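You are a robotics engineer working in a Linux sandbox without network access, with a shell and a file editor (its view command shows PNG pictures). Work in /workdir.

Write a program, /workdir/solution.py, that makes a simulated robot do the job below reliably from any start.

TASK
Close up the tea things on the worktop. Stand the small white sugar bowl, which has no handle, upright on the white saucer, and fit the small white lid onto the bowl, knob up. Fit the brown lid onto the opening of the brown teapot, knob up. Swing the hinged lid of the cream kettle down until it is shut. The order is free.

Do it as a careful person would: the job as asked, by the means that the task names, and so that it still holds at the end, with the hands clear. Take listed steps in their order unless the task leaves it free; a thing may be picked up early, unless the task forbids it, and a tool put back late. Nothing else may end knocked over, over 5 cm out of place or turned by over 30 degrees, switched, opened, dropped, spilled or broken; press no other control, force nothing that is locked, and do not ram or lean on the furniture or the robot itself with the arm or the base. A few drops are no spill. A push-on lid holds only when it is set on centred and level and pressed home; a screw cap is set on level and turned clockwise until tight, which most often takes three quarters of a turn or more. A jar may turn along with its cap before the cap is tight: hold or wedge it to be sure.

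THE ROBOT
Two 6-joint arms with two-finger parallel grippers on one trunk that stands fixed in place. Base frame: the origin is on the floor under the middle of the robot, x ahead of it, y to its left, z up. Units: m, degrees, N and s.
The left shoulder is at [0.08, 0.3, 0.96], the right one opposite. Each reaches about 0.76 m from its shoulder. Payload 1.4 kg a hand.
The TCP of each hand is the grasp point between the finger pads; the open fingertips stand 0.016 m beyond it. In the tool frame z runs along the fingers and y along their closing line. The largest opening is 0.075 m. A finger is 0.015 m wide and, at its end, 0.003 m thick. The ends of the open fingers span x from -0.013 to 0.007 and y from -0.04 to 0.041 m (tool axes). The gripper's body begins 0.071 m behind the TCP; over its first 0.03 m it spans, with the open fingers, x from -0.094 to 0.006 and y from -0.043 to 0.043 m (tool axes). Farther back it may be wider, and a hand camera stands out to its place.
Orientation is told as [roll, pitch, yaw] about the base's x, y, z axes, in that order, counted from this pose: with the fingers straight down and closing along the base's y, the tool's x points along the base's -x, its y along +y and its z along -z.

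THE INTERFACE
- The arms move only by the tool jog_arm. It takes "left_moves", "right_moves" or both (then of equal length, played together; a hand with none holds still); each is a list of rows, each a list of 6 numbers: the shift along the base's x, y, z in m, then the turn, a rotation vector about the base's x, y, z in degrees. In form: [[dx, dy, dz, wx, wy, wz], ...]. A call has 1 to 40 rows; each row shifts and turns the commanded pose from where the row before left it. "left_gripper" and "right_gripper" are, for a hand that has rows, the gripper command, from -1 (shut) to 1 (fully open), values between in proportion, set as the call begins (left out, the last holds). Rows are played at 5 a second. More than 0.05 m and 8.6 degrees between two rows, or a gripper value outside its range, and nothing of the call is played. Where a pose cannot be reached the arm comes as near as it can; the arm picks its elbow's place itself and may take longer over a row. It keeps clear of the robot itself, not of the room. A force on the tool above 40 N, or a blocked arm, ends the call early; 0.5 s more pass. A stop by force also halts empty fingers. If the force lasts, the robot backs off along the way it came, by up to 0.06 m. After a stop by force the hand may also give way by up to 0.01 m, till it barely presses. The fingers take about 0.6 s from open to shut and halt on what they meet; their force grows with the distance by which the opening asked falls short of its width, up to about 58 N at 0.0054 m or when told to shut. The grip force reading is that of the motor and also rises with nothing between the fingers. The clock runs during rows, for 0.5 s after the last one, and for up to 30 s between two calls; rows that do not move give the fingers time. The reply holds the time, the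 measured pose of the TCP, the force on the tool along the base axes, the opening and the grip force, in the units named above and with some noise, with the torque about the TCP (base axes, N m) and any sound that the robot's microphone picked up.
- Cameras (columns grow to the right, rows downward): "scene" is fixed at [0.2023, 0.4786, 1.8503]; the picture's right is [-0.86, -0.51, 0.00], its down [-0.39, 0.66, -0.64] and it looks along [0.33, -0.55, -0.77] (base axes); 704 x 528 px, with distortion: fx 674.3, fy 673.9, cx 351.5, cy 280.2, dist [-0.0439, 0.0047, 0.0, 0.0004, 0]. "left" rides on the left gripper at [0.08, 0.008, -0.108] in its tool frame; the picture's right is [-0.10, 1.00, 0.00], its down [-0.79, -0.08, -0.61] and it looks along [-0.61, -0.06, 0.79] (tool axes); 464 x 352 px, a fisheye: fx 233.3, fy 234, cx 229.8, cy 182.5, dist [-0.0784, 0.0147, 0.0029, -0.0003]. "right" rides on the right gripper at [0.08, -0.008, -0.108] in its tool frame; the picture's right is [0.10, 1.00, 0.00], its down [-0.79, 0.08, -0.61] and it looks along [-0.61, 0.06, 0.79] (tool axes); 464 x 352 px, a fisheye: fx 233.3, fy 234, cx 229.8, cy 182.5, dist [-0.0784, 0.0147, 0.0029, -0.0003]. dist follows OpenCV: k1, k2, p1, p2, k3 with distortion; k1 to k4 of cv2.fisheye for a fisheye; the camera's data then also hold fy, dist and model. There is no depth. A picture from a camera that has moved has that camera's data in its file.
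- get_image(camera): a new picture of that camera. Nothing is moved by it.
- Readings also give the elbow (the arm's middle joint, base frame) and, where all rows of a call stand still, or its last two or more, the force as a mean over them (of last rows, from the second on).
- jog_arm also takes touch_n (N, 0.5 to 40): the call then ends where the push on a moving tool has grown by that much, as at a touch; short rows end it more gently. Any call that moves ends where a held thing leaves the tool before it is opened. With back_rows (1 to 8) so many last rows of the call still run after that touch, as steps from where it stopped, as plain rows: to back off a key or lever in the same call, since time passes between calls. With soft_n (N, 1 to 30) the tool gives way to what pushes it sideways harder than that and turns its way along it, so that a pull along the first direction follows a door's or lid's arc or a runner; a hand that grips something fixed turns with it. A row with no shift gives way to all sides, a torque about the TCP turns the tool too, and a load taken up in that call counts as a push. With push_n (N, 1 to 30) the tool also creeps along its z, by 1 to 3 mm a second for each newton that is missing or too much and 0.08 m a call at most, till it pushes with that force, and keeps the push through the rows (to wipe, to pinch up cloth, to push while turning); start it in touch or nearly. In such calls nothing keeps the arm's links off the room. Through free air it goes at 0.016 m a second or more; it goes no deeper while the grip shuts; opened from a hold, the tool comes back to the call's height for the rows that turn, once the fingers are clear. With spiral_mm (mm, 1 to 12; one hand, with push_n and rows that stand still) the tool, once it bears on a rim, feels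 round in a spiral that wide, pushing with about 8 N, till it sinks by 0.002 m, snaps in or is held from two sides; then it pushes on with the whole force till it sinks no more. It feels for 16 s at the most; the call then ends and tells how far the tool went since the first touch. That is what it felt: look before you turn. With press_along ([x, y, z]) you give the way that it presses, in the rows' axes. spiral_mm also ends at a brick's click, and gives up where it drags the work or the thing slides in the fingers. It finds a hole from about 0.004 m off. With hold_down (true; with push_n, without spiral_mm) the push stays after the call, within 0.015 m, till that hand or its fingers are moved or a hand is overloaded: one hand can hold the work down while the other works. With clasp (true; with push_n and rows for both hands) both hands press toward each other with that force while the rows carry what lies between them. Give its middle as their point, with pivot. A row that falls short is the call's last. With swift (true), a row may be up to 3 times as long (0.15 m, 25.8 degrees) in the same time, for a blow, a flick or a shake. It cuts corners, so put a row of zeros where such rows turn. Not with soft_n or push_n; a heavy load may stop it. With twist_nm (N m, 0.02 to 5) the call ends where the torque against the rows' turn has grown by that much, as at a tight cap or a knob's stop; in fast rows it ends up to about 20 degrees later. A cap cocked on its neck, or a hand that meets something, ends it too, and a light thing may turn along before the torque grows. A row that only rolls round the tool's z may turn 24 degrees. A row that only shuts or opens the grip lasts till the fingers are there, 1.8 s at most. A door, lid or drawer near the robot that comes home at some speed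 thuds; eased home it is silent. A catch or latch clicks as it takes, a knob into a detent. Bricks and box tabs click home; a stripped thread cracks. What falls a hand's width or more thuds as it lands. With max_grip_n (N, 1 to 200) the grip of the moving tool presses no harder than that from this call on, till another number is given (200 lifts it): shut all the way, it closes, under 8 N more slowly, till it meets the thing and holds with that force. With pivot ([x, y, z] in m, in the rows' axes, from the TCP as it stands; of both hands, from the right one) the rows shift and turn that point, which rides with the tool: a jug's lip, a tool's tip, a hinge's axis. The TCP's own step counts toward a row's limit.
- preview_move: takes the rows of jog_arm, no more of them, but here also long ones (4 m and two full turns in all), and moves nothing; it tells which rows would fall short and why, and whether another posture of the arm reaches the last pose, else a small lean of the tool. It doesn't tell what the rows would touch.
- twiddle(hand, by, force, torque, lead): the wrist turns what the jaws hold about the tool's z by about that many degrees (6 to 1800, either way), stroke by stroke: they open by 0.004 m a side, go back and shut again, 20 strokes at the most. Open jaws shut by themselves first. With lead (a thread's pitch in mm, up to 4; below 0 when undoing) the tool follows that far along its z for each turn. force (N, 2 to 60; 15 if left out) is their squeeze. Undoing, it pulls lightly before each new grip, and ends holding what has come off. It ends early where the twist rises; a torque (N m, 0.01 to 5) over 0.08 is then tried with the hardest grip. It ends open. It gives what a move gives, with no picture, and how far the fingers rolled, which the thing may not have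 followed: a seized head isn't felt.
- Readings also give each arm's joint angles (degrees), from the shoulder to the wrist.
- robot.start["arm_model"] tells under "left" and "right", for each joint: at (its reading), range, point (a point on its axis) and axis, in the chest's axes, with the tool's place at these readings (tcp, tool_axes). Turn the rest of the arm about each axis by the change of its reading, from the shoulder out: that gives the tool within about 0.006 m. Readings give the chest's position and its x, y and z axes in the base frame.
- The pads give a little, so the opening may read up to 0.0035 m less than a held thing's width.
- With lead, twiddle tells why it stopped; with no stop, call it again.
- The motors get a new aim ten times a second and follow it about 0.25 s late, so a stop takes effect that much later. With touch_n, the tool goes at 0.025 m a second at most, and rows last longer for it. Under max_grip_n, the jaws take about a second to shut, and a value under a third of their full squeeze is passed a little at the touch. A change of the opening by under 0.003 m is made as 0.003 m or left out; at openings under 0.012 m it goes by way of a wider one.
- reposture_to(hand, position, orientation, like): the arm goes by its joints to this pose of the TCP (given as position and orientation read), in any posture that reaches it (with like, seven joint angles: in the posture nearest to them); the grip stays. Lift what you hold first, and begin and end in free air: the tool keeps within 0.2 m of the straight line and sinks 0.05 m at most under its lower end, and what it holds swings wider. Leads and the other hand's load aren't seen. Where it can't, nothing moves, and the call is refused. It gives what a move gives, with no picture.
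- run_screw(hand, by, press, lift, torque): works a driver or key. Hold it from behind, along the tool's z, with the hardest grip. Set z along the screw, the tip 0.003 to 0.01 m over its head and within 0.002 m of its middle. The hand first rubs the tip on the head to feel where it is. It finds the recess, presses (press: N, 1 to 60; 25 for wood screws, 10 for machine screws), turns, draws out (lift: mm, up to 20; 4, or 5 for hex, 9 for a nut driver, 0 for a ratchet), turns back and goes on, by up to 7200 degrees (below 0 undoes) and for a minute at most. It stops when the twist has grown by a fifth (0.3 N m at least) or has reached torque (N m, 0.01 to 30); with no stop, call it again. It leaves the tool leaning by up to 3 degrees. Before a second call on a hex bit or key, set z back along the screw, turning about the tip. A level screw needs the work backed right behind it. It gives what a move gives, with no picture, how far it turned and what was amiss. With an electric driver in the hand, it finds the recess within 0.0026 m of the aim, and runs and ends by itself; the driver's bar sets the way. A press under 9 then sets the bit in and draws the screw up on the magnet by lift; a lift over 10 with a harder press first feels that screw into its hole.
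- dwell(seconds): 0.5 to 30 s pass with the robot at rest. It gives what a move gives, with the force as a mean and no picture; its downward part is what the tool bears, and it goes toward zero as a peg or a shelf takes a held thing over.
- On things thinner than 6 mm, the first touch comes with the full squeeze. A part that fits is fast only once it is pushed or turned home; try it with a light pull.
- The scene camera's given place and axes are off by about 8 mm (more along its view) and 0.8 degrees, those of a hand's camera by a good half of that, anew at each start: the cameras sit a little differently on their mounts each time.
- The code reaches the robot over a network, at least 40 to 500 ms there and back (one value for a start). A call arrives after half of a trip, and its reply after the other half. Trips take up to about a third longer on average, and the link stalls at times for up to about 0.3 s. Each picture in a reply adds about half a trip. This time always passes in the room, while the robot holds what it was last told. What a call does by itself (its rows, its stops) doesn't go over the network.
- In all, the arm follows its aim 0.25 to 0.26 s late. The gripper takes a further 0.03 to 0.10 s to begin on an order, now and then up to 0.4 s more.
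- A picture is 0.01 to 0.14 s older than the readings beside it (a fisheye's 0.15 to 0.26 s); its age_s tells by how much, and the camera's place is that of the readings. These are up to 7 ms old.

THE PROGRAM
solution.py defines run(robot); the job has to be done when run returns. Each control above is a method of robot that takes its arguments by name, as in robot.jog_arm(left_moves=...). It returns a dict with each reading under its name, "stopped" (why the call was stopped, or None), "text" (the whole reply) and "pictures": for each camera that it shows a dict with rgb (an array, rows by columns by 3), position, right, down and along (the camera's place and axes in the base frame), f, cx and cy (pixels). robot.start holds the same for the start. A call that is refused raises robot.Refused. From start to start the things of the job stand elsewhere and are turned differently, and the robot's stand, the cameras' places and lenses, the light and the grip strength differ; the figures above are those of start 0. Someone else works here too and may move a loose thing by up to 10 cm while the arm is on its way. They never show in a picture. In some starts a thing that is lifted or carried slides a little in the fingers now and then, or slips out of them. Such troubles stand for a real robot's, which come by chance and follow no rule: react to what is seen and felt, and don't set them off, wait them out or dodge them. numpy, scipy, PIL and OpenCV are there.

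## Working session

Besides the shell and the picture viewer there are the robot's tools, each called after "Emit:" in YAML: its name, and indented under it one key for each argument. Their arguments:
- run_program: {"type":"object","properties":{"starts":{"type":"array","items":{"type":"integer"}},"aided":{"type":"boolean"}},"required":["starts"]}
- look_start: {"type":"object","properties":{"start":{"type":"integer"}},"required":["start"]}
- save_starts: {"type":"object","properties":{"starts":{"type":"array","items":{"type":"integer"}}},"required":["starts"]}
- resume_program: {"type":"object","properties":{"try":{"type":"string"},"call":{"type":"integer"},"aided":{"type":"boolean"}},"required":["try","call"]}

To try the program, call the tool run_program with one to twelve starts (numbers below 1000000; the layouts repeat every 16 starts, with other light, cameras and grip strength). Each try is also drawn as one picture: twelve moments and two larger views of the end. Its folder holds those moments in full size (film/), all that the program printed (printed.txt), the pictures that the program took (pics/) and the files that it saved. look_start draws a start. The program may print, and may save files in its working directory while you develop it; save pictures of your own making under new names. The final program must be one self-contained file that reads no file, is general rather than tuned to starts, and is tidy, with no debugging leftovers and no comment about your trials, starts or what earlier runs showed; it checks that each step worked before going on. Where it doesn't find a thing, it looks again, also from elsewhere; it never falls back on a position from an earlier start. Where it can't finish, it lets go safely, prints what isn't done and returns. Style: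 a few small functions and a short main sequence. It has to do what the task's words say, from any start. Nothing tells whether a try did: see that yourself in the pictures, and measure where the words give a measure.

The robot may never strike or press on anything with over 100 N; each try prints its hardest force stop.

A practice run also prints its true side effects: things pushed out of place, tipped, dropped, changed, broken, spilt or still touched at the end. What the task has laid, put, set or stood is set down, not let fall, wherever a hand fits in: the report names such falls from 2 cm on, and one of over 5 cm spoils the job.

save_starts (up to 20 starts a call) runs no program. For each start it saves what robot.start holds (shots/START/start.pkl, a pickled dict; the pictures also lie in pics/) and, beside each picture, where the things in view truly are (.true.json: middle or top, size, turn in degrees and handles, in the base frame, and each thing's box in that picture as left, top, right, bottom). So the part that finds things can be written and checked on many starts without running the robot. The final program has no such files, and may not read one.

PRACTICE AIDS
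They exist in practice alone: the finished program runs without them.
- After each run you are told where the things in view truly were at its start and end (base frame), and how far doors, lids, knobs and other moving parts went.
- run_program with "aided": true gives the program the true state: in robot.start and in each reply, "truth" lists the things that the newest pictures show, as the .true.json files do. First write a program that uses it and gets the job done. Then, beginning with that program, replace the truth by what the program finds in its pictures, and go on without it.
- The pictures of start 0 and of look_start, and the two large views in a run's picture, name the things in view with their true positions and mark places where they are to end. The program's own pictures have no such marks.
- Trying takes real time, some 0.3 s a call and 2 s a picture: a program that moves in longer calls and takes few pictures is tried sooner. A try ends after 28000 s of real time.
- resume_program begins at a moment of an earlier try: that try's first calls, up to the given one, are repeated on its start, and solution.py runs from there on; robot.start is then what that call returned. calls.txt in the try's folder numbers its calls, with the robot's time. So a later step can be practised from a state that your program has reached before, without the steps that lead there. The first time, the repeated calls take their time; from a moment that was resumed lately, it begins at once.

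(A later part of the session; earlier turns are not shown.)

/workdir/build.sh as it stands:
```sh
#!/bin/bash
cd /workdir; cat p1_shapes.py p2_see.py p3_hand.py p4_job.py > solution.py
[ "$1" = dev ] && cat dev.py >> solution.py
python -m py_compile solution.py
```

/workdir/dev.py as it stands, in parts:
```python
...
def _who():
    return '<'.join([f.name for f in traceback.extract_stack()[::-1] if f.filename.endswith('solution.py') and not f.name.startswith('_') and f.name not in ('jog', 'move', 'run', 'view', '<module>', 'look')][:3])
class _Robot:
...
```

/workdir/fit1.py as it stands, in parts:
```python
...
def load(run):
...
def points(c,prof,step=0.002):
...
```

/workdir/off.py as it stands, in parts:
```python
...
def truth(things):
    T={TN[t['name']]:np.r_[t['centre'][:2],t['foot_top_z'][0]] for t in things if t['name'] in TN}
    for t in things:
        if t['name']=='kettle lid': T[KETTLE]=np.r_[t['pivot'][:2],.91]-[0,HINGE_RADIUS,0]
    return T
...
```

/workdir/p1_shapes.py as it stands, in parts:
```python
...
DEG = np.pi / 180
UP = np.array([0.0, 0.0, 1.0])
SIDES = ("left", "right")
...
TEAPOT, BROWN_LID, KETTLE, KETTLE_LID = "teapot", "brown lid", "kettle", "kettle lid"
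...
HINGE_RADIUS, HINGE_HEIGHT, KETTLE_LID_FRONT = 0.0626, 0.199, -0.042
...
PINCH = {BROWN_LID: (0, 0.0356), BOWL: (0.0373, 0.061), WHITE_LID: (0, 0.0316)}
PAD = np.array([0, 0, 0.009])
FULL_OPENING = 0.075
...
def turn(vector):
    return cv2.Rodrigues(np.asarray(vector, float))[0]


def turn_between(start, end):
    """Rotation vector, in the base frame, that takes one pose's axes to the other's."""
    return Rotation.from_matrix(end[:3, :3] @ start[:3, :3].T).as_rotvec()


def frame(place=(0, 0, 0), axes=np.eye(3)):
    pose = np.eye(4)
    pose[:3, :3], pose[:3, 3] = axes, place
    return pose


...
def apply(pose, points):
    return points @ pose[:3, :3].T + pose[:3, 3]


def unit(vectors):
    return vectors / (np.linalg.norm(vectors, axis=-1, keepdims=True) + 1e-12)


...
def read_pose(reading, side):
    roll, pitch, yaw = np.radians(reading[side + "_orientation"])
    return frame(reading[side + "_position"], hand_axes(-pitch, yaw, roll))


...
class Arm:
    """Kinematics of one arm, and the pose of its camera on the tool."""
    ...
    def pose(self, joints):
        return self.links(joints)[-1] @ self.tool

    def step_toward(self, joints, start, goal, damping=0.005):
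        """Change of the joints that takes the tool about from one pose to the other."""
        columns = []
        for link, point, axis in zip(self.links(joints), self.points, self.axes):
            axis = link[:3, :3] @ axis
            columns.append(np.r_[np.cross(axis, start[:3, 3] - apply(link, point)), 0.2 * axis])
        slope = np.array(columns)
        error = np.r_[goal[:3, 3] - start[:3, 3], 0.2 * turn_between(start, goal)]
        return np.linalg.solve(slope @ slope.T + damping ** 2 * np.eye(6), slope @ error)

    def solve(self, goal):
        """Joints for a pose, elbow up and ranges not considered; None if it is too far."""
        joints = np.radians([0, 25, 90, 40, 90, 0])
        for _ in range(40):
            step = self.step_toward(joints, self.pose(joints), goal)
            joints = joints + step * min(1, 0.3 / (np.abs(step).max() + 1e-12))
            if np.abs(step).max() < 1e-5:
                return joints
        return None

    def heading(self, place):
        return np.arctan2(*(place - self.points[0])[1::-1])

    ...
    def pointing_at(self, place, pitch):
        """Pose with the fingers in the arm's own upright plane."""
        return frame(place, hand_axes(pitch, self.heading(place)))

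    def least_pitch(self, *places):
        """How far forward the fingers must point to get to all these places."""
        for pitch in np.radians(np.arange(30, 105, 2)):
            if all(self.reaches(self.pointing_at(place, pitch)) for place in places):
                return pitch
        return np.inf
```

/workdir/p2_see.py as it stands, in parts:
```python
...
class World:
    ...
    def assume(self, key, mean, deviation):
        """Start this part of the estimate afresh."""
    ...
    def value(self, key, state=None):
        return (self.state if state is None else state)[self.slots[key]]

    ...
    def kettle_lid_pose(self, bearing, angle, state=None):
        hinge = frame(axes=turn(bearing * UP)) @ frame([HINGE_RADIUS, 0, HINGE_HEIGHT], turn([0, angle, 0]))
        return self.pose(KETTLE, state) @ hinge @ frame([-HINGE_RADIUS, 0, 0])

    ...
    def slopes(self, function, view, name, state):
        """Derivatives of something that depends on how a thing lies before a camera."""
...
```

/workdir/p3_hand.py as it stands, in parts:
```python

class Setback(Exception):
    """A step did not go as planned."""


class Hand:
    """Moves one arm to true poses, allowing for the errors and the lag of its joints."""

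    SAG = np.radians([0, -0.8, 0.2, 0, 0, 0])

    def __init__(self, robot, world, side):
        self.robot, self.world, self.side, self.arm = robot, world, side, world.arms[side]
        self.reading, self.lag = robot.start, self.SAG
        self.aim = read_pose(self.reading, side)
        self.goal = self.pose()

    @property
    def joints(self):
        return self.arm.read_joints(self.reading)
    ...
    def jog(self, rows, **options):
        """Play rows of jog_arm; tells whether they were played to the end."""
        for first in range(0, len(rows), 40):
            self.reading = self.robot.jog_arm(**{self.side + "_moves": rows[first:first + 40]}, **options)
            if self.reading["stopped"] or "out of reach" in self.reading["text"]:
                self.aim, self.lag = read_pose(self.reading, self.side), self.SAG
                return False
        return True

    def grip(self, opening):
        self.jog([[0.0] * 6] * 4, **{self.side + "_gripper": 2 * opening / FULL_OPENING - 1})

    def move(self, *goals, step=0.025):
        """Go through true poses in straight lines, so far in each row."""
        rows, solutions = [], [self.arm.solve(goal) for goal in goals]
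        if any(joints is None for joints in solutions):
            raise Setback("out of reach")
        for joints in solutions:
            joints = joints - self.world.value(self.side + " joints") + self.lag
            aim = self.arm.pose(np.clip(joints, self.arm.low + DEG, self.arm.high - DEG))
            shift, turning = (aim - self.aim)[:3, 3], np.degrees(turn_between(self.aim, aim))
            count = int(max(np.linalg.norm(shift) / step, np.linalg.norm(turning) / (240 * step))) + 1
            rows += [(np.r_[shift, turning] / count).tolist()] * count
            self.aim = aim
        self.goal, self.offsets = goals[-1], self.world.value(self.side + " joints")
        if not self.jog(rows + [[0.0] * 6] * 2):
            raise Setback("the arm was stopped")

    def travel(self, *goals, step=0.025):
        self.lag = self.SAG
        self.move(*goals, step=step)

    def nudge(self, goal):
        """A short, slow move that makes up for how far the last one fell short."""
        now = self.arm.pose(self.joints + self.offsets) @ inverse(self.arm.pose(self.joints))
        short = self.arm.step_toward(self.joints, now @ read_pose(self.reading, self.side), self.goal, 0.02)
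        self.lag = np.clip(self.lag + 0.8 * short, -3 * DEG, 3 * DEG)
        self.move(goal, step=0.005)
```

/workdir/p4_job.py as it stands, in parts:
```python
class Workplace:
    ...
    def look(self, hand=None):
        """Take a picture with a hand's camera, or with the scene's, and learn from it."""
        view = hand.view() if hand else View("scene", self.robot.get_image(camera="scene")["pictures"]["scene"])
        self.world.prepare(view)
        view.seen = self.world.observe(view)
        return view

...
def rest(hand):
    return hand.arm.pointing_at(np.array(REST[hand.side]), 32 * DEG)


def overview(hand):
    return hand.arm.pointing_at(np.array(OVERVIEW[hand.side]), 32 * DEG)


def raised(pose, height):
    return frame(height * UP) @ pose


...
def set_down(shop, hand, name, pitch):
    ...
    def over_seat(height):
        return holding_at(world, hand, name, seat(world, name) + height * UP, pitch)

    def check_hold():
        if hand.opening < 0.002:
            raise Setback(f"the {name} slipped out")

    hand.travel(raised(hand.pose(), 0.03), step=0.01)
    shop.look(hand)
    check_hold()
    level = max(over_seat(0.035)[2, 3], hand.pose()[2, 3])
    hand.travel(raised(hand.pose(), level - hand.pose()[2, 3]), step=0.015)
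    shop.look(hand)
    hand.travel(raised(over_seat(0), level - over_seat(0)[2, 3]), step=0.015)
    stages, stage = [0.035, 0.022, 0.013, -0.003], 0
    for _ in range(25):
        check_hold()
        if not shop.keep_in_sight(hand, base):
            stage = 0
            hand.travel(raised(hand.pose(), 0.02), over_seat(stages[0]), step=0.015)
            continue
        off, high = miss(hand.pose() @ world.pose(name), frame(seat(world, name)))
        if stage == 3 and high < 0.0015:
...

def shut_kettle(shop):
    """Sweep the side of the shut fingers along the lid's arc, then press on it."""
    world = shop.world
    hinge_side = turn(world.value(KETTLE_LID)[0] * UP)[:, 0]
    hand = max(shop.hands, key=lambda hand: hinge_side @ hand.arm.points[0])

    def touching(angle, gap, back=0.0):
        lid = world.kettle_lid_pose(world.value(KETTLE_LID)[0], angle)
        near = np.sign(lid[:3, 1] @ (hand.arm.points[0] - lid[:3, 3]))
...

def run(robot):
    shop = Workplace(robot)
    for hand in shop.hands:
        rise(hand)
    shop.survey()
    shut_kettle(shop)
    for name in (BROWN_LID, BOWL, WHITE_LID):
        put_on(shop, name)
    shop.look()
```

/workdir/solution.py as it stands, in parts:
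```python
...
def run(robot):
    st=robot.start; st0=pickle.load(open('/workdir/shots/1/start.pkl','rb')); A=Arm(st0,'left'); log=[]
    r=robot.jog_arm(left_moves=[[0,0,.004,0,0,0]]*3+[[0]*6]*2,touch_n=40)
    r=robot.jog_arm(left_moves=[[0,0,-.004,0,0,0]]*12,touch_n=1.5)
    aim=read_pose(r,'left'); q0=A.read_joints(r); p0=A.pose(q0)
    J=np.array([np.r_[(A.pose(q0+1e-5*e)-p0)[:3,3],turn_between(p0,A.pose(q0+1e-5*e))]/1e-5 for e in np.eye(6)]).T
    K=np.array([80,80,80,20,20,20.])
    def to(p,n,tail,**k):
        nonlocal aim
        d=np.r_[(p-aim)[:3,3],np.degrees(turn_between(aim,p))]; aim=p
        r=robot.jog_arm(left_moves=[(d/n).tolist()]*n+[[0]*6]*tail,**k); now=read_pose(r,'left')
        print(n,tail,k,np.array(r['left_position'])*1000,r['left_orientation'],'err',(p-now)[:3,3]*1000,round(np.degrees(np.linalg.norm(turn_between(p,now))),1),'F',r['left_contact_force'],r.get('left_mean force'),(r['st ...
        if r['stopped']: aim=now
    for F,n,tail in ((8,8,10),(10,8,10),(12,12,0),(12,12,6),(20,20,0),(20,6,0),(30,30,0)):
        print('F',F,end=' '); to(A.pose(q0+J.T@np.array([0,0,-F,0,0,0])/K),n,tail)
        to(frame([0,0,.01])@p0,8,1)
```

```bash
cd /workdir && python - <<'EOF'
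s=open('solution.py').read()
a=s.index('    for F,n,tail in')
s=s[:a]+'''    p0=read_pose(r,'left'); h=A.heading(p0[:3,3]); rad=np.array([np.cos(h),np.sin(h),0]); fk0=A.pose(q0)
    for back,kw in ((.3,20),(.6,20),(1.,20),(.6,14),(.3,14)):
      K[3:]=kw
      for F in (9,20):
        print('back',back,kw,'F',F,end=' '); p=A.pose(q0+J.T@np.r_[-F*(UP+back*rad),0,0,0]/K); to(p,10,2)
      import io,contextlib
      with contextlib.redirect_stdout(io.StringIO()):
        up=frame([0,0,.03])@aim; to(up,8,1); aim=read_pose(robot.jog_arm(left_moves=[[0]*6]),'left') if False else aim; to(frame([0,0,.02])@p0,5,1); to(p0,5,1)
'''
open('solution.py','w').write(s)
EOF
```

```text
(no output)
```

Emit:
resume_program:
  try: "runs/008_start1"
  call: 18

```text
start 1: the program ran to its end; ended at 102 s after 27 calls; force stops 0; side effects: kettle lid is still touched; picture: runs/011_start1/film.png
truly, at the start (base frame, m): sugar bowl middle [0.55, 0.08, 0.942], turned 90.0 degrees; saucer middle [0.4, -0.098, 0.919], turned -28.0 degrees; sugar bowl lid middle [0.361, 0.118, 0.928], turned 98.0 degrees; teapot lid middle [0.443, -0.309, 0.93], turned 25.0 degrees; teapot middle [0.632, -0.261, 0.969], turned -71.0 degrees; kettle lid middle [0.699, 0.103, 1.166], turned to 81.8 degrees (shut 0.0, open 82.0); top pantry counter drawer middle [0.575, -0.119, 0.778], slid to 0.0 (shut 0.0, open 0.475); sponge middle [0.478, 0.19, 0.926]; mug middle [0.85, -0.182, 0.957], turned 90.0 degrees; kettle middle [0.7, 0.081, 1.008], turned 90.0 degrees; second pantry counter drawer middle [0.575, -0.119, 0.634], slid to 0.0 (shut 0.0, open 0.475)
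truly, at the end (base frame, m): sugar bowl middle [0.538, 0.086, 0.942], turned 91.0 degrees; saucer middle [0.4, -0.098, 0.919], turned -28.0 degrees; sugar bowl lid middle [0.361, 0.118, 0.928], turned 98.0 degrees; teapot lid middle [0.443, -0.309, 0.93], turned 25.0 degrees; teapot middle [0.632, -0.261, 0.969], turned -71.0 degrees; kettle lid middle [0.711, 0.05, 1.109], turned to -0.0 degrees (shut 0.0, open 82.0); kettle middle [0.709, 0.078, 1.008], turned 95.0 degrees; kettle switch middle [0.804, 0.11, 0.932], turned to 0.0 degrees (shut 0.0, open 14.0); dish soap middle [0.818, 0.25, 1.022], turned -90.0 degrees; sponge middle [0.478, 0.19, 0.926]; mug middle [0.85, -0.182, 0.957], turned 90.0 degrees; top pantry counter drawer middle [0.575, -0.119, 0.778], slid to 0.0 (shut 0.0, open 0.475)
truly, parts that move: kettle lid turns from 0 (shut) to 82 (open) degrees: 81.8 at the start, -0 to 81.8 on the way, -0 at the end; top pantry counter drawer slides from 0 (shut) to 475 (open) mm: 0 at the start, 0 to 0 on the way, 0 at the end; second pantry counter drawer slides from 0 (shut) to 475 (open) mm: 0 at the start, 0 to 0 on the way, 0 at the end; kettle switch turns from 0 (shut) to 14 (open) degrees: 0 at the start, 0 to 0 on the way, 0 at the end
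back 0.3 20 F 9 10 2 {} [ 655.4   29.4 1133.9] [-0.7, -70.9, -22.2] err [-10.8   5.8 -63. ] 11.2 F [-2.6, 1.6, 3.6] [-3.13, 1.49, 3.57]  False
back 0.3 20 F 20 10 2 {} [ 663.2   10.5 1130.1] [-4.3, -73.7, -21.1] err [ -41.6   35.3 -152.4] 29.8 F [-8.1, 2.7, -3.6] [-2.19, -1.16, 11.06] stopped in row 12 (left hand): the arm was blocked (hand on  True
back 0.6 20 F 9 10 2 {} [ 650.    30.9 1129.2] [-1.5, -71.6, -21.5] err [ -8.2   5.7 -56.8] 12.3 F [-5.3, 2.1, 4.3] [-4.16, 1.5, 5.33]  False
back 0.6 20 F 20 10 2 {} [ 657.1   12.1 1129.9] [-4.3, -74.2, -21.3] err [ -41.9   36.8 -147.5] 31.4 F [-10.3, 5.8, -5.5] [-5.71, 0.39, 11.49] stopped in row 12 (left hand): the arm was blocked (hand on  False
back 1.0 20 F 9 10 2 {} [ 643.1   31.4 1129.1] [-1.4, -69.6, -22.0] err [ -5.1   7.1 -54.7] 11.0 F [-5.3, 2.7, 2.9] [-7.93, 3.34, 2.51]  False
back 1.0 20 F 20 10 2 {} [ 649.1   16.8 1130.6] [-3.3, -71.7, -22.1] err [ -42.6   36.4 -142.1] 30.3 F [-9.0, 4.3, -4.7] [-3.48, -0.39, 12.57] stopped in row 12 (left hand): the arm was blocked (hand on  False
back 0.6 14 F 9 10 2 {} [ 639.4   34.  1127.9] [-0.9, -68.4, -22.4] err [ -5.8   6.4 -65.4] 12.3 F [-7.0, 3.3, 4.6] [-7.56, 2.77, 4.15]  False
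back 0.6 14 F 20 10 2 {} [597.8  54.6 971.8] [1.3, -39.4, -23.9] err [-6.1  5.3 -3.9] 3.4 F [4.3, -3.0, 6.0] [3.77, -2.34, 5.29]  False
back 0.3 14 F 9 10 2 {} [ 629.4   36.6 1053.8] [-0.2, -56.6, -22.9] err [8.1 1.9 8.3] 0.7 F [-6.9, 3.0, -0.7] [-3.93, 1.44, 2.92]  False
back 0.3 14 F 20 10 2 {} [598.5  56.3 955.2] [1.4, -37.8, -23.7] err [ 2.6 -1.1  9.2] 0.3 F [0.5, -0.7, 3.7] [0.7, -0.72, 2.68]  False
```

```bash
cd /workdir
python - <<'EOF'
exec(open('/workdir/off.py').read())
st=pickle.load(open('shots/1/start.pkl','rb')); AA={s:Arm(st,s) for s in SIDES}
K=set()
for i in range(16):
    T=truth(json.load(open(f'shots/{i}/pics/000_scene.true.json'))['things']); K.add(tuple((T[KETTLE][:2]+[0,HINGE_RADIUS]).round(3).tolist()))
for x,y in sorted(K):
    o=''
    for s in SIDES:
        A=AA[s]
        for nm,P in (('shut',[x,y-.0746,1.1316]),('open',[x,y+.012,1.186])):
            P=np.array(P); P[:2]-=.009*unit((P-A.points[0])[:2]); o+=f' {s} {nm} {A.least_pitch(P)/DEG:.0f}'
    print(x,y,o)
EOF
```

```text
0.7 0.012  left shut 90 left open 88 right shut 76 right open 94
0.7 0.062  left shut 84 left open 84 right shut 80 right open 104
0.7 0.112  left shut 78 left open 80 right shut 86 right open inf
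0.75 0.112  left shut 92 left open 92 right shut inf right open inf
```

```bash
cd /workdir && python - <<'EOF'
s=open('p1_shapes.py').read()
a=s.index('    def step_toward(self'); b=s.index('    def solve(self')
s=s[:a]+'''    def slopes(self, joints):
        """How the tool's place and its turn change with each joint, one row for each."""
        links = self.links(joints)
        place = (links[-1] @ self.tool)[:3, 3]
        axes = [link[:3, :3] @ axis for link, axis in zip(links, self.axes)]
        levers = [place - apply(link, point) for link, point in zip(links, self.points)]
        return np.c_[np.cross(axes, levers), axes]

    def step_toward(self, joints, start, goal, damping=0.005):
        """Change of the joints that takes the tool about from one pose to the other."""
        weight = np.repeat([1, 0.2], 3)
        slope = self.slopes(joints) * weight
        error = np.r_[(goal - start)[:3, 3], turn_between(start, goal)] * weight
        return np.linalg.solve(slope @ slope.T + damping ** 2 * np.eye(6), slope @ error)

'''+s[b:]
s=s.replace("PAD = np.array","KETTLE_KNOB = np.array([-0.012, 0, 0.0226])\nPAD = np.array")
open('p1_shapes.py','w').write(s)

s=open('p3_hand.py').read()
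s=s.replace('''    SAG = np.radians([0, -0.8, 0.2, 0, 0, 0])
''','''    SAG = np.radians([0, -0.8, 0.2, 0, 0, 0])
    STIFFNESS = np.array([55, 55, 55, 14, 14, 14])
''')
s=s.replace('''            if self.reading["stopped"] or''','''            self.clicked |= "click" in self.reading["text"]
            if self.reading["stopped"] or''')
s=s.replace("self.reading, self.lag = robot.start, self.SAG","self.reading, self.lag, self.clicked = robot.start, self.SAG, False")
a=s.index('    def move(self'); b=s.index('    def travel(self')
s=s[:a]+'''    def rows_to(self, joints, step):
        """Rows that take the commanded pose in a straight line to that of these joints."""
        aim = self.arm.pose(np.clip(joints, self.arm.low + DEG, self.arm.high - DEG))
        shift, turning = (aim - self.aim)[:3, 3], np.degrees(turn_between(self.aim, aim))
        count = int(max(np.linalg.norm(shift) / step, np.linalg.norm(turning) / (240 * step))) + 1
        self.aim = aim
        return [(np.r_[shift, turning] / count).tolist()] * count

    def move(self, *goals, step=0.025):
        """Go through true poses in straight lines, so far in each row."""
        solutions = [self.arm.solve(goal) for goal in goals]
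        if any(joints is None for joints in solutions):
            raise Setback("out of reach")
        self.goal, self.offsets = goals[-1], self.world.value(self.side + " joints")
        rows = [row for joints in solutions for row in self.rows_to(joints - self.offsets + self.lag, step)]
        if not self.jog(rows + STILL * 2):
            raise Setback("the arm was stopped")

    def press_down(self, force):
        """Bear down for a moment: each soft joint is led ahead by as much as it will give way."""
        joints = self.joints
        lead = -force * self.arm.slopes(joints)[:, 2] / self.STIFFNESS
        step = 0.01 + force / 1200
        self.jog(self.rows_to(joints + lead / 2, step) + self.rows_to(joints + lead, step) + STILL * 3
                 + self.rows_to(joints + lead / 2, 0.03) + self.rows_to(joints, 0.03) + STILL)

'''+s[b:]
s=s.replace("[[0.0] * 6] * 4","STILL * 4")
s=s.replace('''

class Setback''','''

STILL = [[0.0] * 6]


class Setback''',1)
open('p3_hand.py','w').write(s)

s=open('p4_job.py').read()
s=s.replace('''    level = max(over_seat(0.035)[2, 3], hand.pose()[2, 3])
    hand.travel(raised(hand.pose(), level - hand.pose()[2, 3]), step=0.015)
    shop.look(hand)
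    hand.travel(raised(over_seat(0), level - over_seat(0)[2, 3]), step=0.015)
''','''    climb = over_seat(0.035)[2, 3] - hand.pose()[2, 3]
    if climb > 0:
        hand.travel(raised(hand.pose(), climb), step=0.015)
        shop.look(hand)
    hand.travel(over_seat(0.035 + max(0, -climb)), step=0.015)
''')
a=s.index('def shut_kettle'); b=s.index('def run(')
s=s[:a]+'''def tip_kettle_lid(shop, hand):
    """Sweep the side of the shut fingers along the lid's arc, till it drops onto its catch."""
    world = shop.world

    def beside(angle, gap, back=0.0):
        lid = world.kettle_lid_pose(world.value(KETTLE_LID)[0], angle)
        near = np.sign(lid[:3, 1] @ (hand.arm.points[0] - lid[:3, 3]))
        place = apply(lid, np.array([-0.018, near * (0.046 + back), 0.011 + gap]))
        return hand.arm.pointing_at(place, hand.arm.least_pitch(place))

    for back in (0.14, 0.06):
        hand.travel(beside(world.value(KETTLE_LID)[1], 0.025, back))
        shop.look(hand)
    hand.grip(0)
    angle = world.value(KETTLE_LID)[1]
    hand.travel(beside(angle, 0.025))
    hand.travel(*(beside(part, 0.003) for part in np.linspace(angle, 15 * DEG, 7)), step=0.008)
    hand.travel(beside(15 * DEG, 0.01, 0.06), step=0.015)
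    world.assume(KETTLE_LID, [world.value(KETTLE_LID)[0], 3 * DEG], [2 * DEG, 3 * DEG])


def latch_kettle_lid(shop, hand):
    """Take the lid by its knob, so that the fingers cannot slide off, and press till it clicks."""
    world = shop.world

    def at_knob(back, height):
        knob = apply(world.pose(KETTLE_LID), KETTLE_KNOB)
        pose = hand.arm.pointing_at(knob, hand.arm.least_pitch(knob) - 2 * DEG)
        return raised(pose @ frame(-PAD - back * UP), height)

    hand.grip(0.05)
    hand.travel(at_knob(0.08, 0.02))
    shop.look(hand)
    hand.travel(at_knob(0.035, 0.012), step=0.015)
    for stage in ((0.015, 0.006), (0, 0.002), (0, 0)):
        shop.look(hand)
        hand.nudge(at_knob(*stage))
    shop.look(hand)
    hand.grip(0)
    for force in (3, 4.5, 6, 7.5, 9, 11, 13, 16, 20, 25, 30):
        if hand.clicked or hand.opening < 0.015:
            break
        hand.press_down(force)
        shop.look(hand)
    hand.grip(0.05)
    hand.travel(at_knob(0.02, 0.015), at_knob(0.08, 0.02), step=0.01)
    world.assume(KETTLE_LID, [world.value(KETTLE_LID)[0], 1 * DEG], [2 * DEG, 3 * DEG])
    shop.look(hand)


def shut_kettle(shop):
    hinge_side = turn(shop.world.value(KETTLE_LID)[0] * UP)[:, 0]
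    hand = max(shop.hands, key=lambda hand: hinge_side @ hand.arm.points[0])
    hand.travel(overview(hand))
    tip_kettle_lid(shop, hand)
    latch_kettle_lid(shop, hand)
    hand.travel(overview(hand), rest(hand))


'''+s[b:]
open('p4_job.py','w').write(s)
EOF
./build.sh dev
```

```text
(no output)
```

Emit:
run_program:
  starts: [1,0]
  aided: true

```text
start 1: the program ran to its end; ended at 118 s after 69 calls; force stops 0; side effects: none; picture: runs/012_start1/film.png
truly, at the start (base frame, m): sugar bowl middle [0.55, 0.08, 0.942], turned 90.0 degrees; saucer middle [0.4, -0.098, 0.919], turned -28.0 degrees; sugar bowl lid middle [0.361, 0.118, 0.928], turned 98.0 degrees; teapot lid middle [0.443, -0.309, 0.93], turned 25.0 degrees; teapot middle [0.632, -0.261, 0.969], turned -71.0 degrees; kettle lid middle [0.699, 0.103, 1.166], turned to 81.8 degrees (shut 0.0, open 82.0); top pantry counter drawer middle [0.575, -0.119, 0.778], slid to 0.0 (shut 0.0, open 0.475); sponge middle [0.478, 0.19, 0.926]; mug middle [0.85, -0.182, 0.957], turned 90.0 degrees; kettle middle [0.7, 0.081, 1.008], turned 90.0 degrees; second pantry counter drawer middle [0.575, -0.119, 0.634], slid to 0.0 (shut 0.0, open 0.475)
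truly, at the end (base frame, m): sugar bowl middle [0.55, 0.08, 0.942], turned 90.0 degrees; saucer middle [0.4, -0.098, 0.919], turned -28.0 degrees; sugar bowl lid middle [0.361, 0.118, 0.928], turned 98.0 degrees; teapot lid middle [0.632, -0.263, 1.04], turned 30.0 degrees; teapot middle [0.632, -0.261, 0.969], turned -71.0 degrees; kettle lid middle [0.702, 0.054, 1.109], turned to -0.0 degrees (shut 0.0, open 82.0); mug middle [0.85, -0.182, 0.957], turned 90.0 degrees; top pantry counter drawer middle [0.575, -0.119, 0.778], slid to 0.0 (shut 0.0, open 0.475); kettle middle [0.702, 0.082, 1.008], turned 91.0 degrees; sponge middle [0.478, 0.19, 0.926]; kettle switch middle [0.798, 0.107, 0.932], turned to 0.0 degrees (shut 0.0, open 14.0)
truly, parts that move: kettle lid turns from 0 (shut) to 82 (open) degrees: 81.8 at the start, 0 to 81.8 on the way, -0 at the end; top pantry counter drawer slides from 0 (shut) to 475 (open) mm: 0 at the start, 0 to 0 on the way, 0 at the end; second pantry counter drawer slides from 0 (shut) to 475 (open) mm: 0 at the start, 0 to 0 on the way, 0 at the end; kettle switch turns from 0 (shut) to 14 (open) degrees: 0 at the start, 0 to 0 on the way, 0 at the end
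)
    ~~~~~~^^^^^^^^^^^^^^^^^^
  File "solution.py", line 872, in let_go
    hand.travel(raised(hand.pose(), 0.035), step=0.008)
    ~~~~~~~~~~~^^^^^^^^^^^^^^^^^^^^^^^^^^^^^^^^^^^^^^^^
  File "solution.py", line 668, in travel
    self.move(*goals, step=step)
    ~~~~~~~~~^^^^^^^^^^^^^^^^^^^
  File "solution.py", line 652, in move
    raise Setback("out of reach")
<run_path>.Setback: out of reach

pics 27 cpu 14

start 0: the program ran to its end; ended at 56 s after 21 calls; force stops 0; side effects: none; picture: runs/012_start0/film.png
truly, at the start (base frame, m): sugar bowl middle [0.6, 0.063, 0.942], turned -93.0 degrees; saucer middle [0.439, -0.069, 0.919], turned -172.0 degrees; sugar bowl lid middle [0.467, 0.079, 0.928], turned 0.0 degrees; teapot lid middle [0.441, -0.226, 0.93], turned 0.0 degrees; teapot middle [0.62, -0.154, 0.969], turned 90.0 degrees; kettle lid middle [0.749, 0.103, 1.166], turned to 81.8 degrees (shut 0.0, open 82.0); sponge middle [0.528, 0.19, 0.926]; top pantry counter drawer middle [0.625, -0.119, 0.778], slid to 0.0 (shut 0.0, open 0.475); second pantry counter drawer middle [0.625, -0.119, 0.634], slid to 0.0 (shut 0.0, open 0.475)
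truly, at the end (base frame, m): sugar bowl middle [0.6, 0.063, 0.942], turned -93.0 degrees; saucer middle [0.439, -0.069, 0.919], turned -172.0 degrees; sugar bowl lid middle [0.467, 0.079, 0.928], turned 0.0 degrees; teapot lid middle [0.441, -0.226, 0.93], turned 0.0 degrees; teapot middle [0.62, -0.154, 0.969], turned 90.0 degrees; kettle lid middle [0.749, 0.054, 1.112], turned to 2.8 degrees (shut 0.0, open 82.0); kettle middle [0.75, 0.081, 1.008], turned 90.0 degrees; kettle switch middle [0.847, 0.105, 0.932], turned to 0.0 degrees (shut 0.0, open 14.0); sponge middle [0.528, 0.19, 0.926]; dish soap middle [0.868, 0.25, 1.022], turned -90.0 degrees; mug middle [0.9, -0.182, 0.957], turned 90.0 degrees; top pantry counter drawer middle [0.625, -0.119, 0.778], slid to 0.0 (shut 0.0, open 0.475)
truly, parts that move: kettle lid turns from 0 (shut) to 82 (open) degrees: 81.8 at the start, 2.8 to 81.8 on the way, 2.8 at the end; top pantry counter drawer slides from 0 (shut) to 475 (open) mm: 0 at the start, 0 to 0 on the way, 0 at the end; second pantry counter drawer slides from 0 (shut) to 475 (open) mm: 0 at the start, 0 to 0 on the way, 0 at the end; kettle switch turns from 0 (shut) to 14 (open) degrees: 0 at the start, 0 to 0 on the way, 0 at the end
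  r = _umath_linalg.det(a, signature=signature)
alg/_linalg.py", line 1862, in svd
    u, s, vh = gufunc(a, signature=signature)
               ~~~~~~^^^^^^^^^^^^^^^^^^^^^^^^
    raise LinAlgError("SVD did not converge")
numpy.linalg.LinAlgError: SVD did not converge

pics 5 cpu 10
```

```bash
cd /workdir && ls && cat p1_shapes.py
```

```text
__pycache__
build.sh
cal_f.py
cams.pkl
cams2.pkl
dev.py
fit1.py
fit2.py
kin.py
off.py
p1_shapes.py
p2_see.py
p3_hand.py
p4_job.py
pics
runs
scenes.pkl
shots
show.py
solution.py
start0
t1.py
t10.py
t11.py
t12.py
t13.py
t14.py
t2.py
t3.py
t4.py
t5.py
t6.py
t7.py
t8.py
t9.py
tr.sh
v
vis.py
"""Close up the tea things: bowl on the saucer, both loose lids on, kettle shut.

All the things are turned bodies, so they are found by fitting their outlines to the edges in
the pictures. One Kalman filter holds their places together with the errors of the cameras and
of the arms' joints, so every picture also tells where the fingers truly are.
Units are metres and radians; poses are 4 x 4 matrices.
"""
import itertools

import cv2
import numpy as np
from scipy.spatial.transform import Rotation
from scipy.special import expit

DEG = np.pi / 180
UP = np.array([0.0, 0.0, 1.0])
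SIDES = ("left", "right")
BOWL, SAUCER, WHITE_LID = "sugar bowl", "saucer", "white lid"
TEAPOT, BROWN_LID, KETTLE, KETTLE_LID = "teapot", "brown lid", "kettle", "kettle lid"
FINGERS = "fingers"
CLEAREST_FIRST = (SAUCER, BOWL, WHITE_LID, TEAPOT, BROWN_LID, KETTLE, KETTLE_LID)


def millimetres(*numbers, per_point=2):
    return np.reshape(numbers, (-1, per_point)) / 1000


# (radius, height) from the middle of the foot, up the outside and back to the axis.
PROFILE = {
    KETTLE: millimetres(0, 0, 77, 0, 78.5, 18, 78.3, 30, 75, 60, 70.2, 100, 58.8, 195, 55, 195,
                        70, 40, 0, 40),
    TEAPOT: millimetres(0, 0, 45.7, 0, 46.7, 5, 52.9, 11.3, 61.7, 28.7, 66.5, 38.5, 70.3, 58, 66.2, 80,
                        62.9, 90, 57.9, 100.6, 50.3, 107, 42.7, 111.2, 41.6, 115.5, 38.5, 116, 38, 107,
                        60, 60, 0, 10),
    SAUCER: millimetres(0, 0, 36, 0, 44, 6, 67.9, 14.4, 66.5, 17.3, 38, 4, 0, 4),
    BOWL: millimetres(0, 0, 28.5, 0, 29.8, 4.8, 38.7, 16.6, 43.4, 24.8, 44.6, 34.3, 42.6, 45.4,
                      38.7, 57.6, 39.4, 63, 38.5, 65, 35.3, 65, 35.5, 58, 41, 34, 25, 6, 0, 6),
    WHITE_LID: millimetres(0, 0, 32, 0, 32.4, 7, 39, 8, 39, 10, 24.7, 15.7, 6, 19.7, 4.7, 23.6, 6, 26,
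                           9.3, 30, 9.3, 33.3, 7, 36, 0, 36),
    BROWN_LID: millimetres(0, 0, 35, 0, 35, 6, 43, 6.5, 43, 8.5, 26.6, 17.3, 6.3, 23.3, 4.7, 27.6, 6, 30,
                           9, 34, 9, 37.3, 7, 40, 0, 40),
    KETTLE_LID: millimetres(0, -5, 54, -5, 59, -2, 59, 1, 40, 5.5, 0, 8),
}
RADIUS = {name: profile[:, 0].max() for name, profile in PROFILE.items()}
COLOUR = {KETTLE: "cream", TEAPOT: "brown", SAUCER: "white", BOWL: "white", WHITE_LID: "white",
          BROWN_LID: "brown", KETTLE_LID: "dark", FINGERS: "dark"}
WORKTOP_HEIGHT = 0.91
WORKTOP_TILES = [(x, y) for x in np.arange(0.38, 0.82, 0.13) for y in np.arange(-0.5, 0.35, 0.13)]
HINGE_RADIUS, HINGE_HEIGHT, KETTLE_LID_FRONT = 0.0626, 0.199, -0.042
# What each loose thing goes on, and how high its foot then is over that thing's foot.
SEAT = {BROWN_LID: (TEAPOT, 0.1097), BOWL: (SAUCER, 0.004), WHITE_LID: (BOWL, 0.0575)}
# Where it is pinched, as (radius, height), and the point between the pads that goes there.
PINCH = {BROWN_LID: (0, 0.0356), BOWL: (0.0373, 0.061), WHITE_LID: (0, 0.0316)}
KETTLE_KNOB = np.array([-0.012, 0, 0.0226])
PAD = np.array([0, 0, 0.009])
FULL_OPENING = 0.075
REST = {"left": (0.24, 0.50, 1.08), "right": (0.30, -0.31, 1.10)}
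OVERVIEW = {"left": (0.33, 0.20, 1.10), "right": (0.33, -0.24, 1.10)}

# Edge of the shut +y finger as its own camera sees it, in the tool frame: from the root along
# the pad to the tip and back along the outside.
FINGER = millimetres(-46, 2, -32, -17.3, 0, 0.6, -4.2, 0.1, 15.7, 6.1, 0.2, 15.7, 7.1, 2.5, 15.1,
                     7, 7.2, -11, 7, 16, -38, 7, 27, -64, per_point=3)


def turn(vector):
    return cv2.Rodrigues(np.asarray(vector, float))[0]


def turn_between(start, end):
    """Rotation vector, in the base frame, that takes one pose's axes to the other's."""
    return Rotation.from_matrix(end[:3, :3] @ start[:3, :3].T).as_rotvec()


def frame(place=(0, 0, 0), axes=np.eye(3)):
    pose = np.eye(4)
    pose[:3, :3], pose[:3, 3] = axes, place
    return pose


def inverse(pose):
    return frame(-pose[:3, :3].T @ pose[:3, 3], pose[:3, :3].T)


def apply(pose, points):
    return points @ pose[:3, :3].T + pose[:3, 3]


def unit(vectors):
    return vectors / (np.linalg.norm(vectors, axis=-1, keepdims=True) + 1e-12)


def hand_axes(pitch, yaw, roll=0.0):
    """Tool axes with the fingers pitched forward from straight down, heading along yaw."""
    return turn([0, 0, yaw]) @ turn([0, -pitch, 0]) @ turn([roll, 0, 0]) @ np.diag([-1.0, 1, -1])


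def read_pose(reading, side):
    roll, pitch, yaw = np.radians(reading[side + "_orientation"])
    return frame(reading[side + "_position"], hand_axes(-pitch, yaw, roll))


def picture_pose(picture):
    axes = np.transpose([picture["right"], picture["down"], picture["along"]])
    return frame(picture["position"], Rotation.from_matrix(axes).as_matrix())


def hidden_by(profile, points, eye):
    """Which points a turned body hides from the eye (all in the body's frame)."""
    low, rise = profile[:-1], np.diff(profile, axis=0)
    height = np.where(np.abs(rise[:, 1]) < 1e-6, 1e-6, rise[:, 1])
    sight = eye - points
    radius = low[:, 0] + rise[:, 0] / height * (points[:, 2:] - low[:, 1])
    flare = rise[:, 0] / height * sight[:, 2:]
    a = (sight[:, :2] ** 2).sum(1)[:, None] - flare ** 2
    b = (points[:, :2] * sight[:, :2]).sum(1)[:, None] - radius * flare
    c = (points[:, :2] ** 2).sum(1)[:, None] - radius ** 2
    square = b * b - a * c
    along = (-b + np.multiply.outer([1, -1], np.sqrt(np.abs(square)))) / a
    share = (points[:, 2:] + along * sight[:, 2:] - low[:, 1]) / height
    return ((square > 0) & (along > 1e-3) & (along < 1) & (share >= 0) & (share <= 1)).any((0, 2))


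def outline(profile, eye, step):
    """Points, a step apart, on the visible outline of a turned body, and its normals there."""
    run = np.diff(profile, axis=0)
    normal = unit(run[:, ::-1] * [1, -1])
    reach, bearing = np.hypot(*eye[:2]), np.arctan2(eye[1], eye[0])
    rows = []
    for i, (radius, height) in enumerate(profile[:-1]):
        level = normal[i] @ (radius, height - eye[2])
        if abs(level) < abs(normal[i, 0]) * reach:
            count = max(1, round(np.linalg.norm(run[i]) / step))
            swing = np.arccos(level / (normal[i, 0] * reach))
            rows += [[*(profile[i] + run[i] * (k + 0.5) / count), *normal[i], bearing + sign * swing]
                     for k in range(count) for sign in (1, -1)]
        if i and normal[i - 1] @ run[i] < 0:
            angle = np.arange(0, 2 * np.pi, step / radius)
            sight = np.c_[reach * np.cos(angle) - radius, np.full_like(angle, eye[2] - height)]
            below, above = sight @ normal[i - 1], sight @ normal[i]
            blend = unit(np.outer(abs(above), normal[i - 1]) + np.outer(abs(below), normal[i]))
            rows += [[radius, height, *blend[k], bearing + angle[k]]
                     for k in np.flatnonzero(below * above < 0)]
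    radius, height, out, up, angle = np.reshape(rows, (-1, 5)).T
    points = np.c_[radius * np.cos(angle), radius * np.sin(angle), height]
    normals = np.c_[out * np.cos(angle), out * np.sin(angle), up]
    seen = ~hidden_by(profile, points + 2e-4 * normals, eye)
    return points[seen], normals[seen]


def finger_edges(opening):
    """The two fingers' edges at this opening, in the tool frame."""
    return [(FINGER + [0, opening / 2, 0]) * [1, sign, 1] for sign in (1, -1)]


def finger_outline(opening, eye):
    """Points on the outline of the fingers' front parts, and the normals there."""
    points, normals = [], []
    for sign, edge in zip((1, -1), finger_edges(opening)):
        for start, end in zip(edge[:-2], edge[1:-1]):
            count = int(np.clip(np.linalg.norm(end - start) / 0.002, 2, 10))
            points += [start + (end - start) * (k + 0.5) / count for k in range(count)]
            normals += [sign * unit(np.cross(eye - start, end - start))] * count
    return np.array(points), np.array(normals)


class Arm:
    """Kinematics of one arm, and the pose of its camera on the tool."""

    JOINTS = [0, 1, 3, 4, 5, 6]

    def __init__(self, start, side):
        model, chest = start["arm_model"][side], np.array(start["chest position"])
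        self.side = side
        self.rest = np.radians(model["at"])[self.JOINTS]
        self.low, self.high = np.radians(model["range"])[self.JOINTS].T
        self.points = np.array(model["point"])[self.JOINTS] + chest
        self.axes = unit(np.array(model["axis"])[self.JOINTS])
        self.tool = frame(model["tcp"] + chest,
                          Rotation.from_matrix(np.transpose(model["tool_axes"])).as_matrix())
        self.mount = inverse(read_pose(start, side)) @ picture_pose(start["pictures"][side])

    def read_joints(self, reading):
        return np.radians(reading[self.side + "_joint angles"])[self.JOINTS]

    def links(self, joints):
        poses = [np.eye(4)]
        for point, axis, angle in zip(self.points, self.axes, joints - self.rest):
            axes = turn(axis * angle)
            poses.append(poses[-1] @ frame(point - axes @ point, axes))
        return poses[1:]

    def pose(self, joints):
        return self.links(joints)[-1] @ self.tool

    def slopes(self, joints):
        """How the tool's place and its turn change with each joint, one row for each."""
        links = self.links(joints)
        place = (links[-1] @ self.tool)[:3, 3]
        axes = [link[:3, :3] @ axis for link, axis in zip(links, self.axes)]
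        levers = [place - apply(link, point) for link, point in zip(links, self.points)]
        return np.c_[np.cross(axes, levers), axes]

    def step_toward(self, joints, start, goal, damping=0.005):
        """Change of the joints that takes the tool about from one pose to the other."""
        weight = np.repeat([1, 0.2], 3)
        slope = self.slopes(joints) * weight
        error = np.r_[(goal - start)[:3, 3], turn_between(start, goal)] * weight
        return np.linalg.solve(slope @ slope.T + damping ** 2 * np.eye(6), slope @ error)

    def solve(self, goal):
        """Joints for a pose, elbow up and ranges not considered; None if it is too far."""
        joints = np.radians([0, 25, 90, 40, 90, 0])
        for _ in range(40):
            step = self.step_toward(joints, self.pose(joints), goal)
            joints = joints + step * min(1, 0.3 / (np.abs(step).max() + 1e-12))
            if np.abs(step).max() < 1e-5:
                return joints
        return None

    def heading(self, place):
        return np.arctan2(*(place - self.points[0])[1::-1])

    def reaches(self, goal, elbow=24 * DEG):
        joints = self.solve(goal)
        return (joints is not None and joints[2] > elbow
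                and np.all((joints > self.low + 5 * DEG) & (joints < self.high - 5 * DEG)))

    def pointing_at(self, place, pitch):
        """Pose with the fingers in the arm's own upright plane."""
        return frame(place, hand_axes(pitch, self.heading(place)))

    def least_pitch(self, *places):
        """How far forward the fingers must point to get to all these places."""
        for pitch in np.radians(np.arange(30, 105, 2)):
            if all(self.reaches(self.pointing_at(place, pitch)) for place in places):
                return pitch
        return np.inf
```

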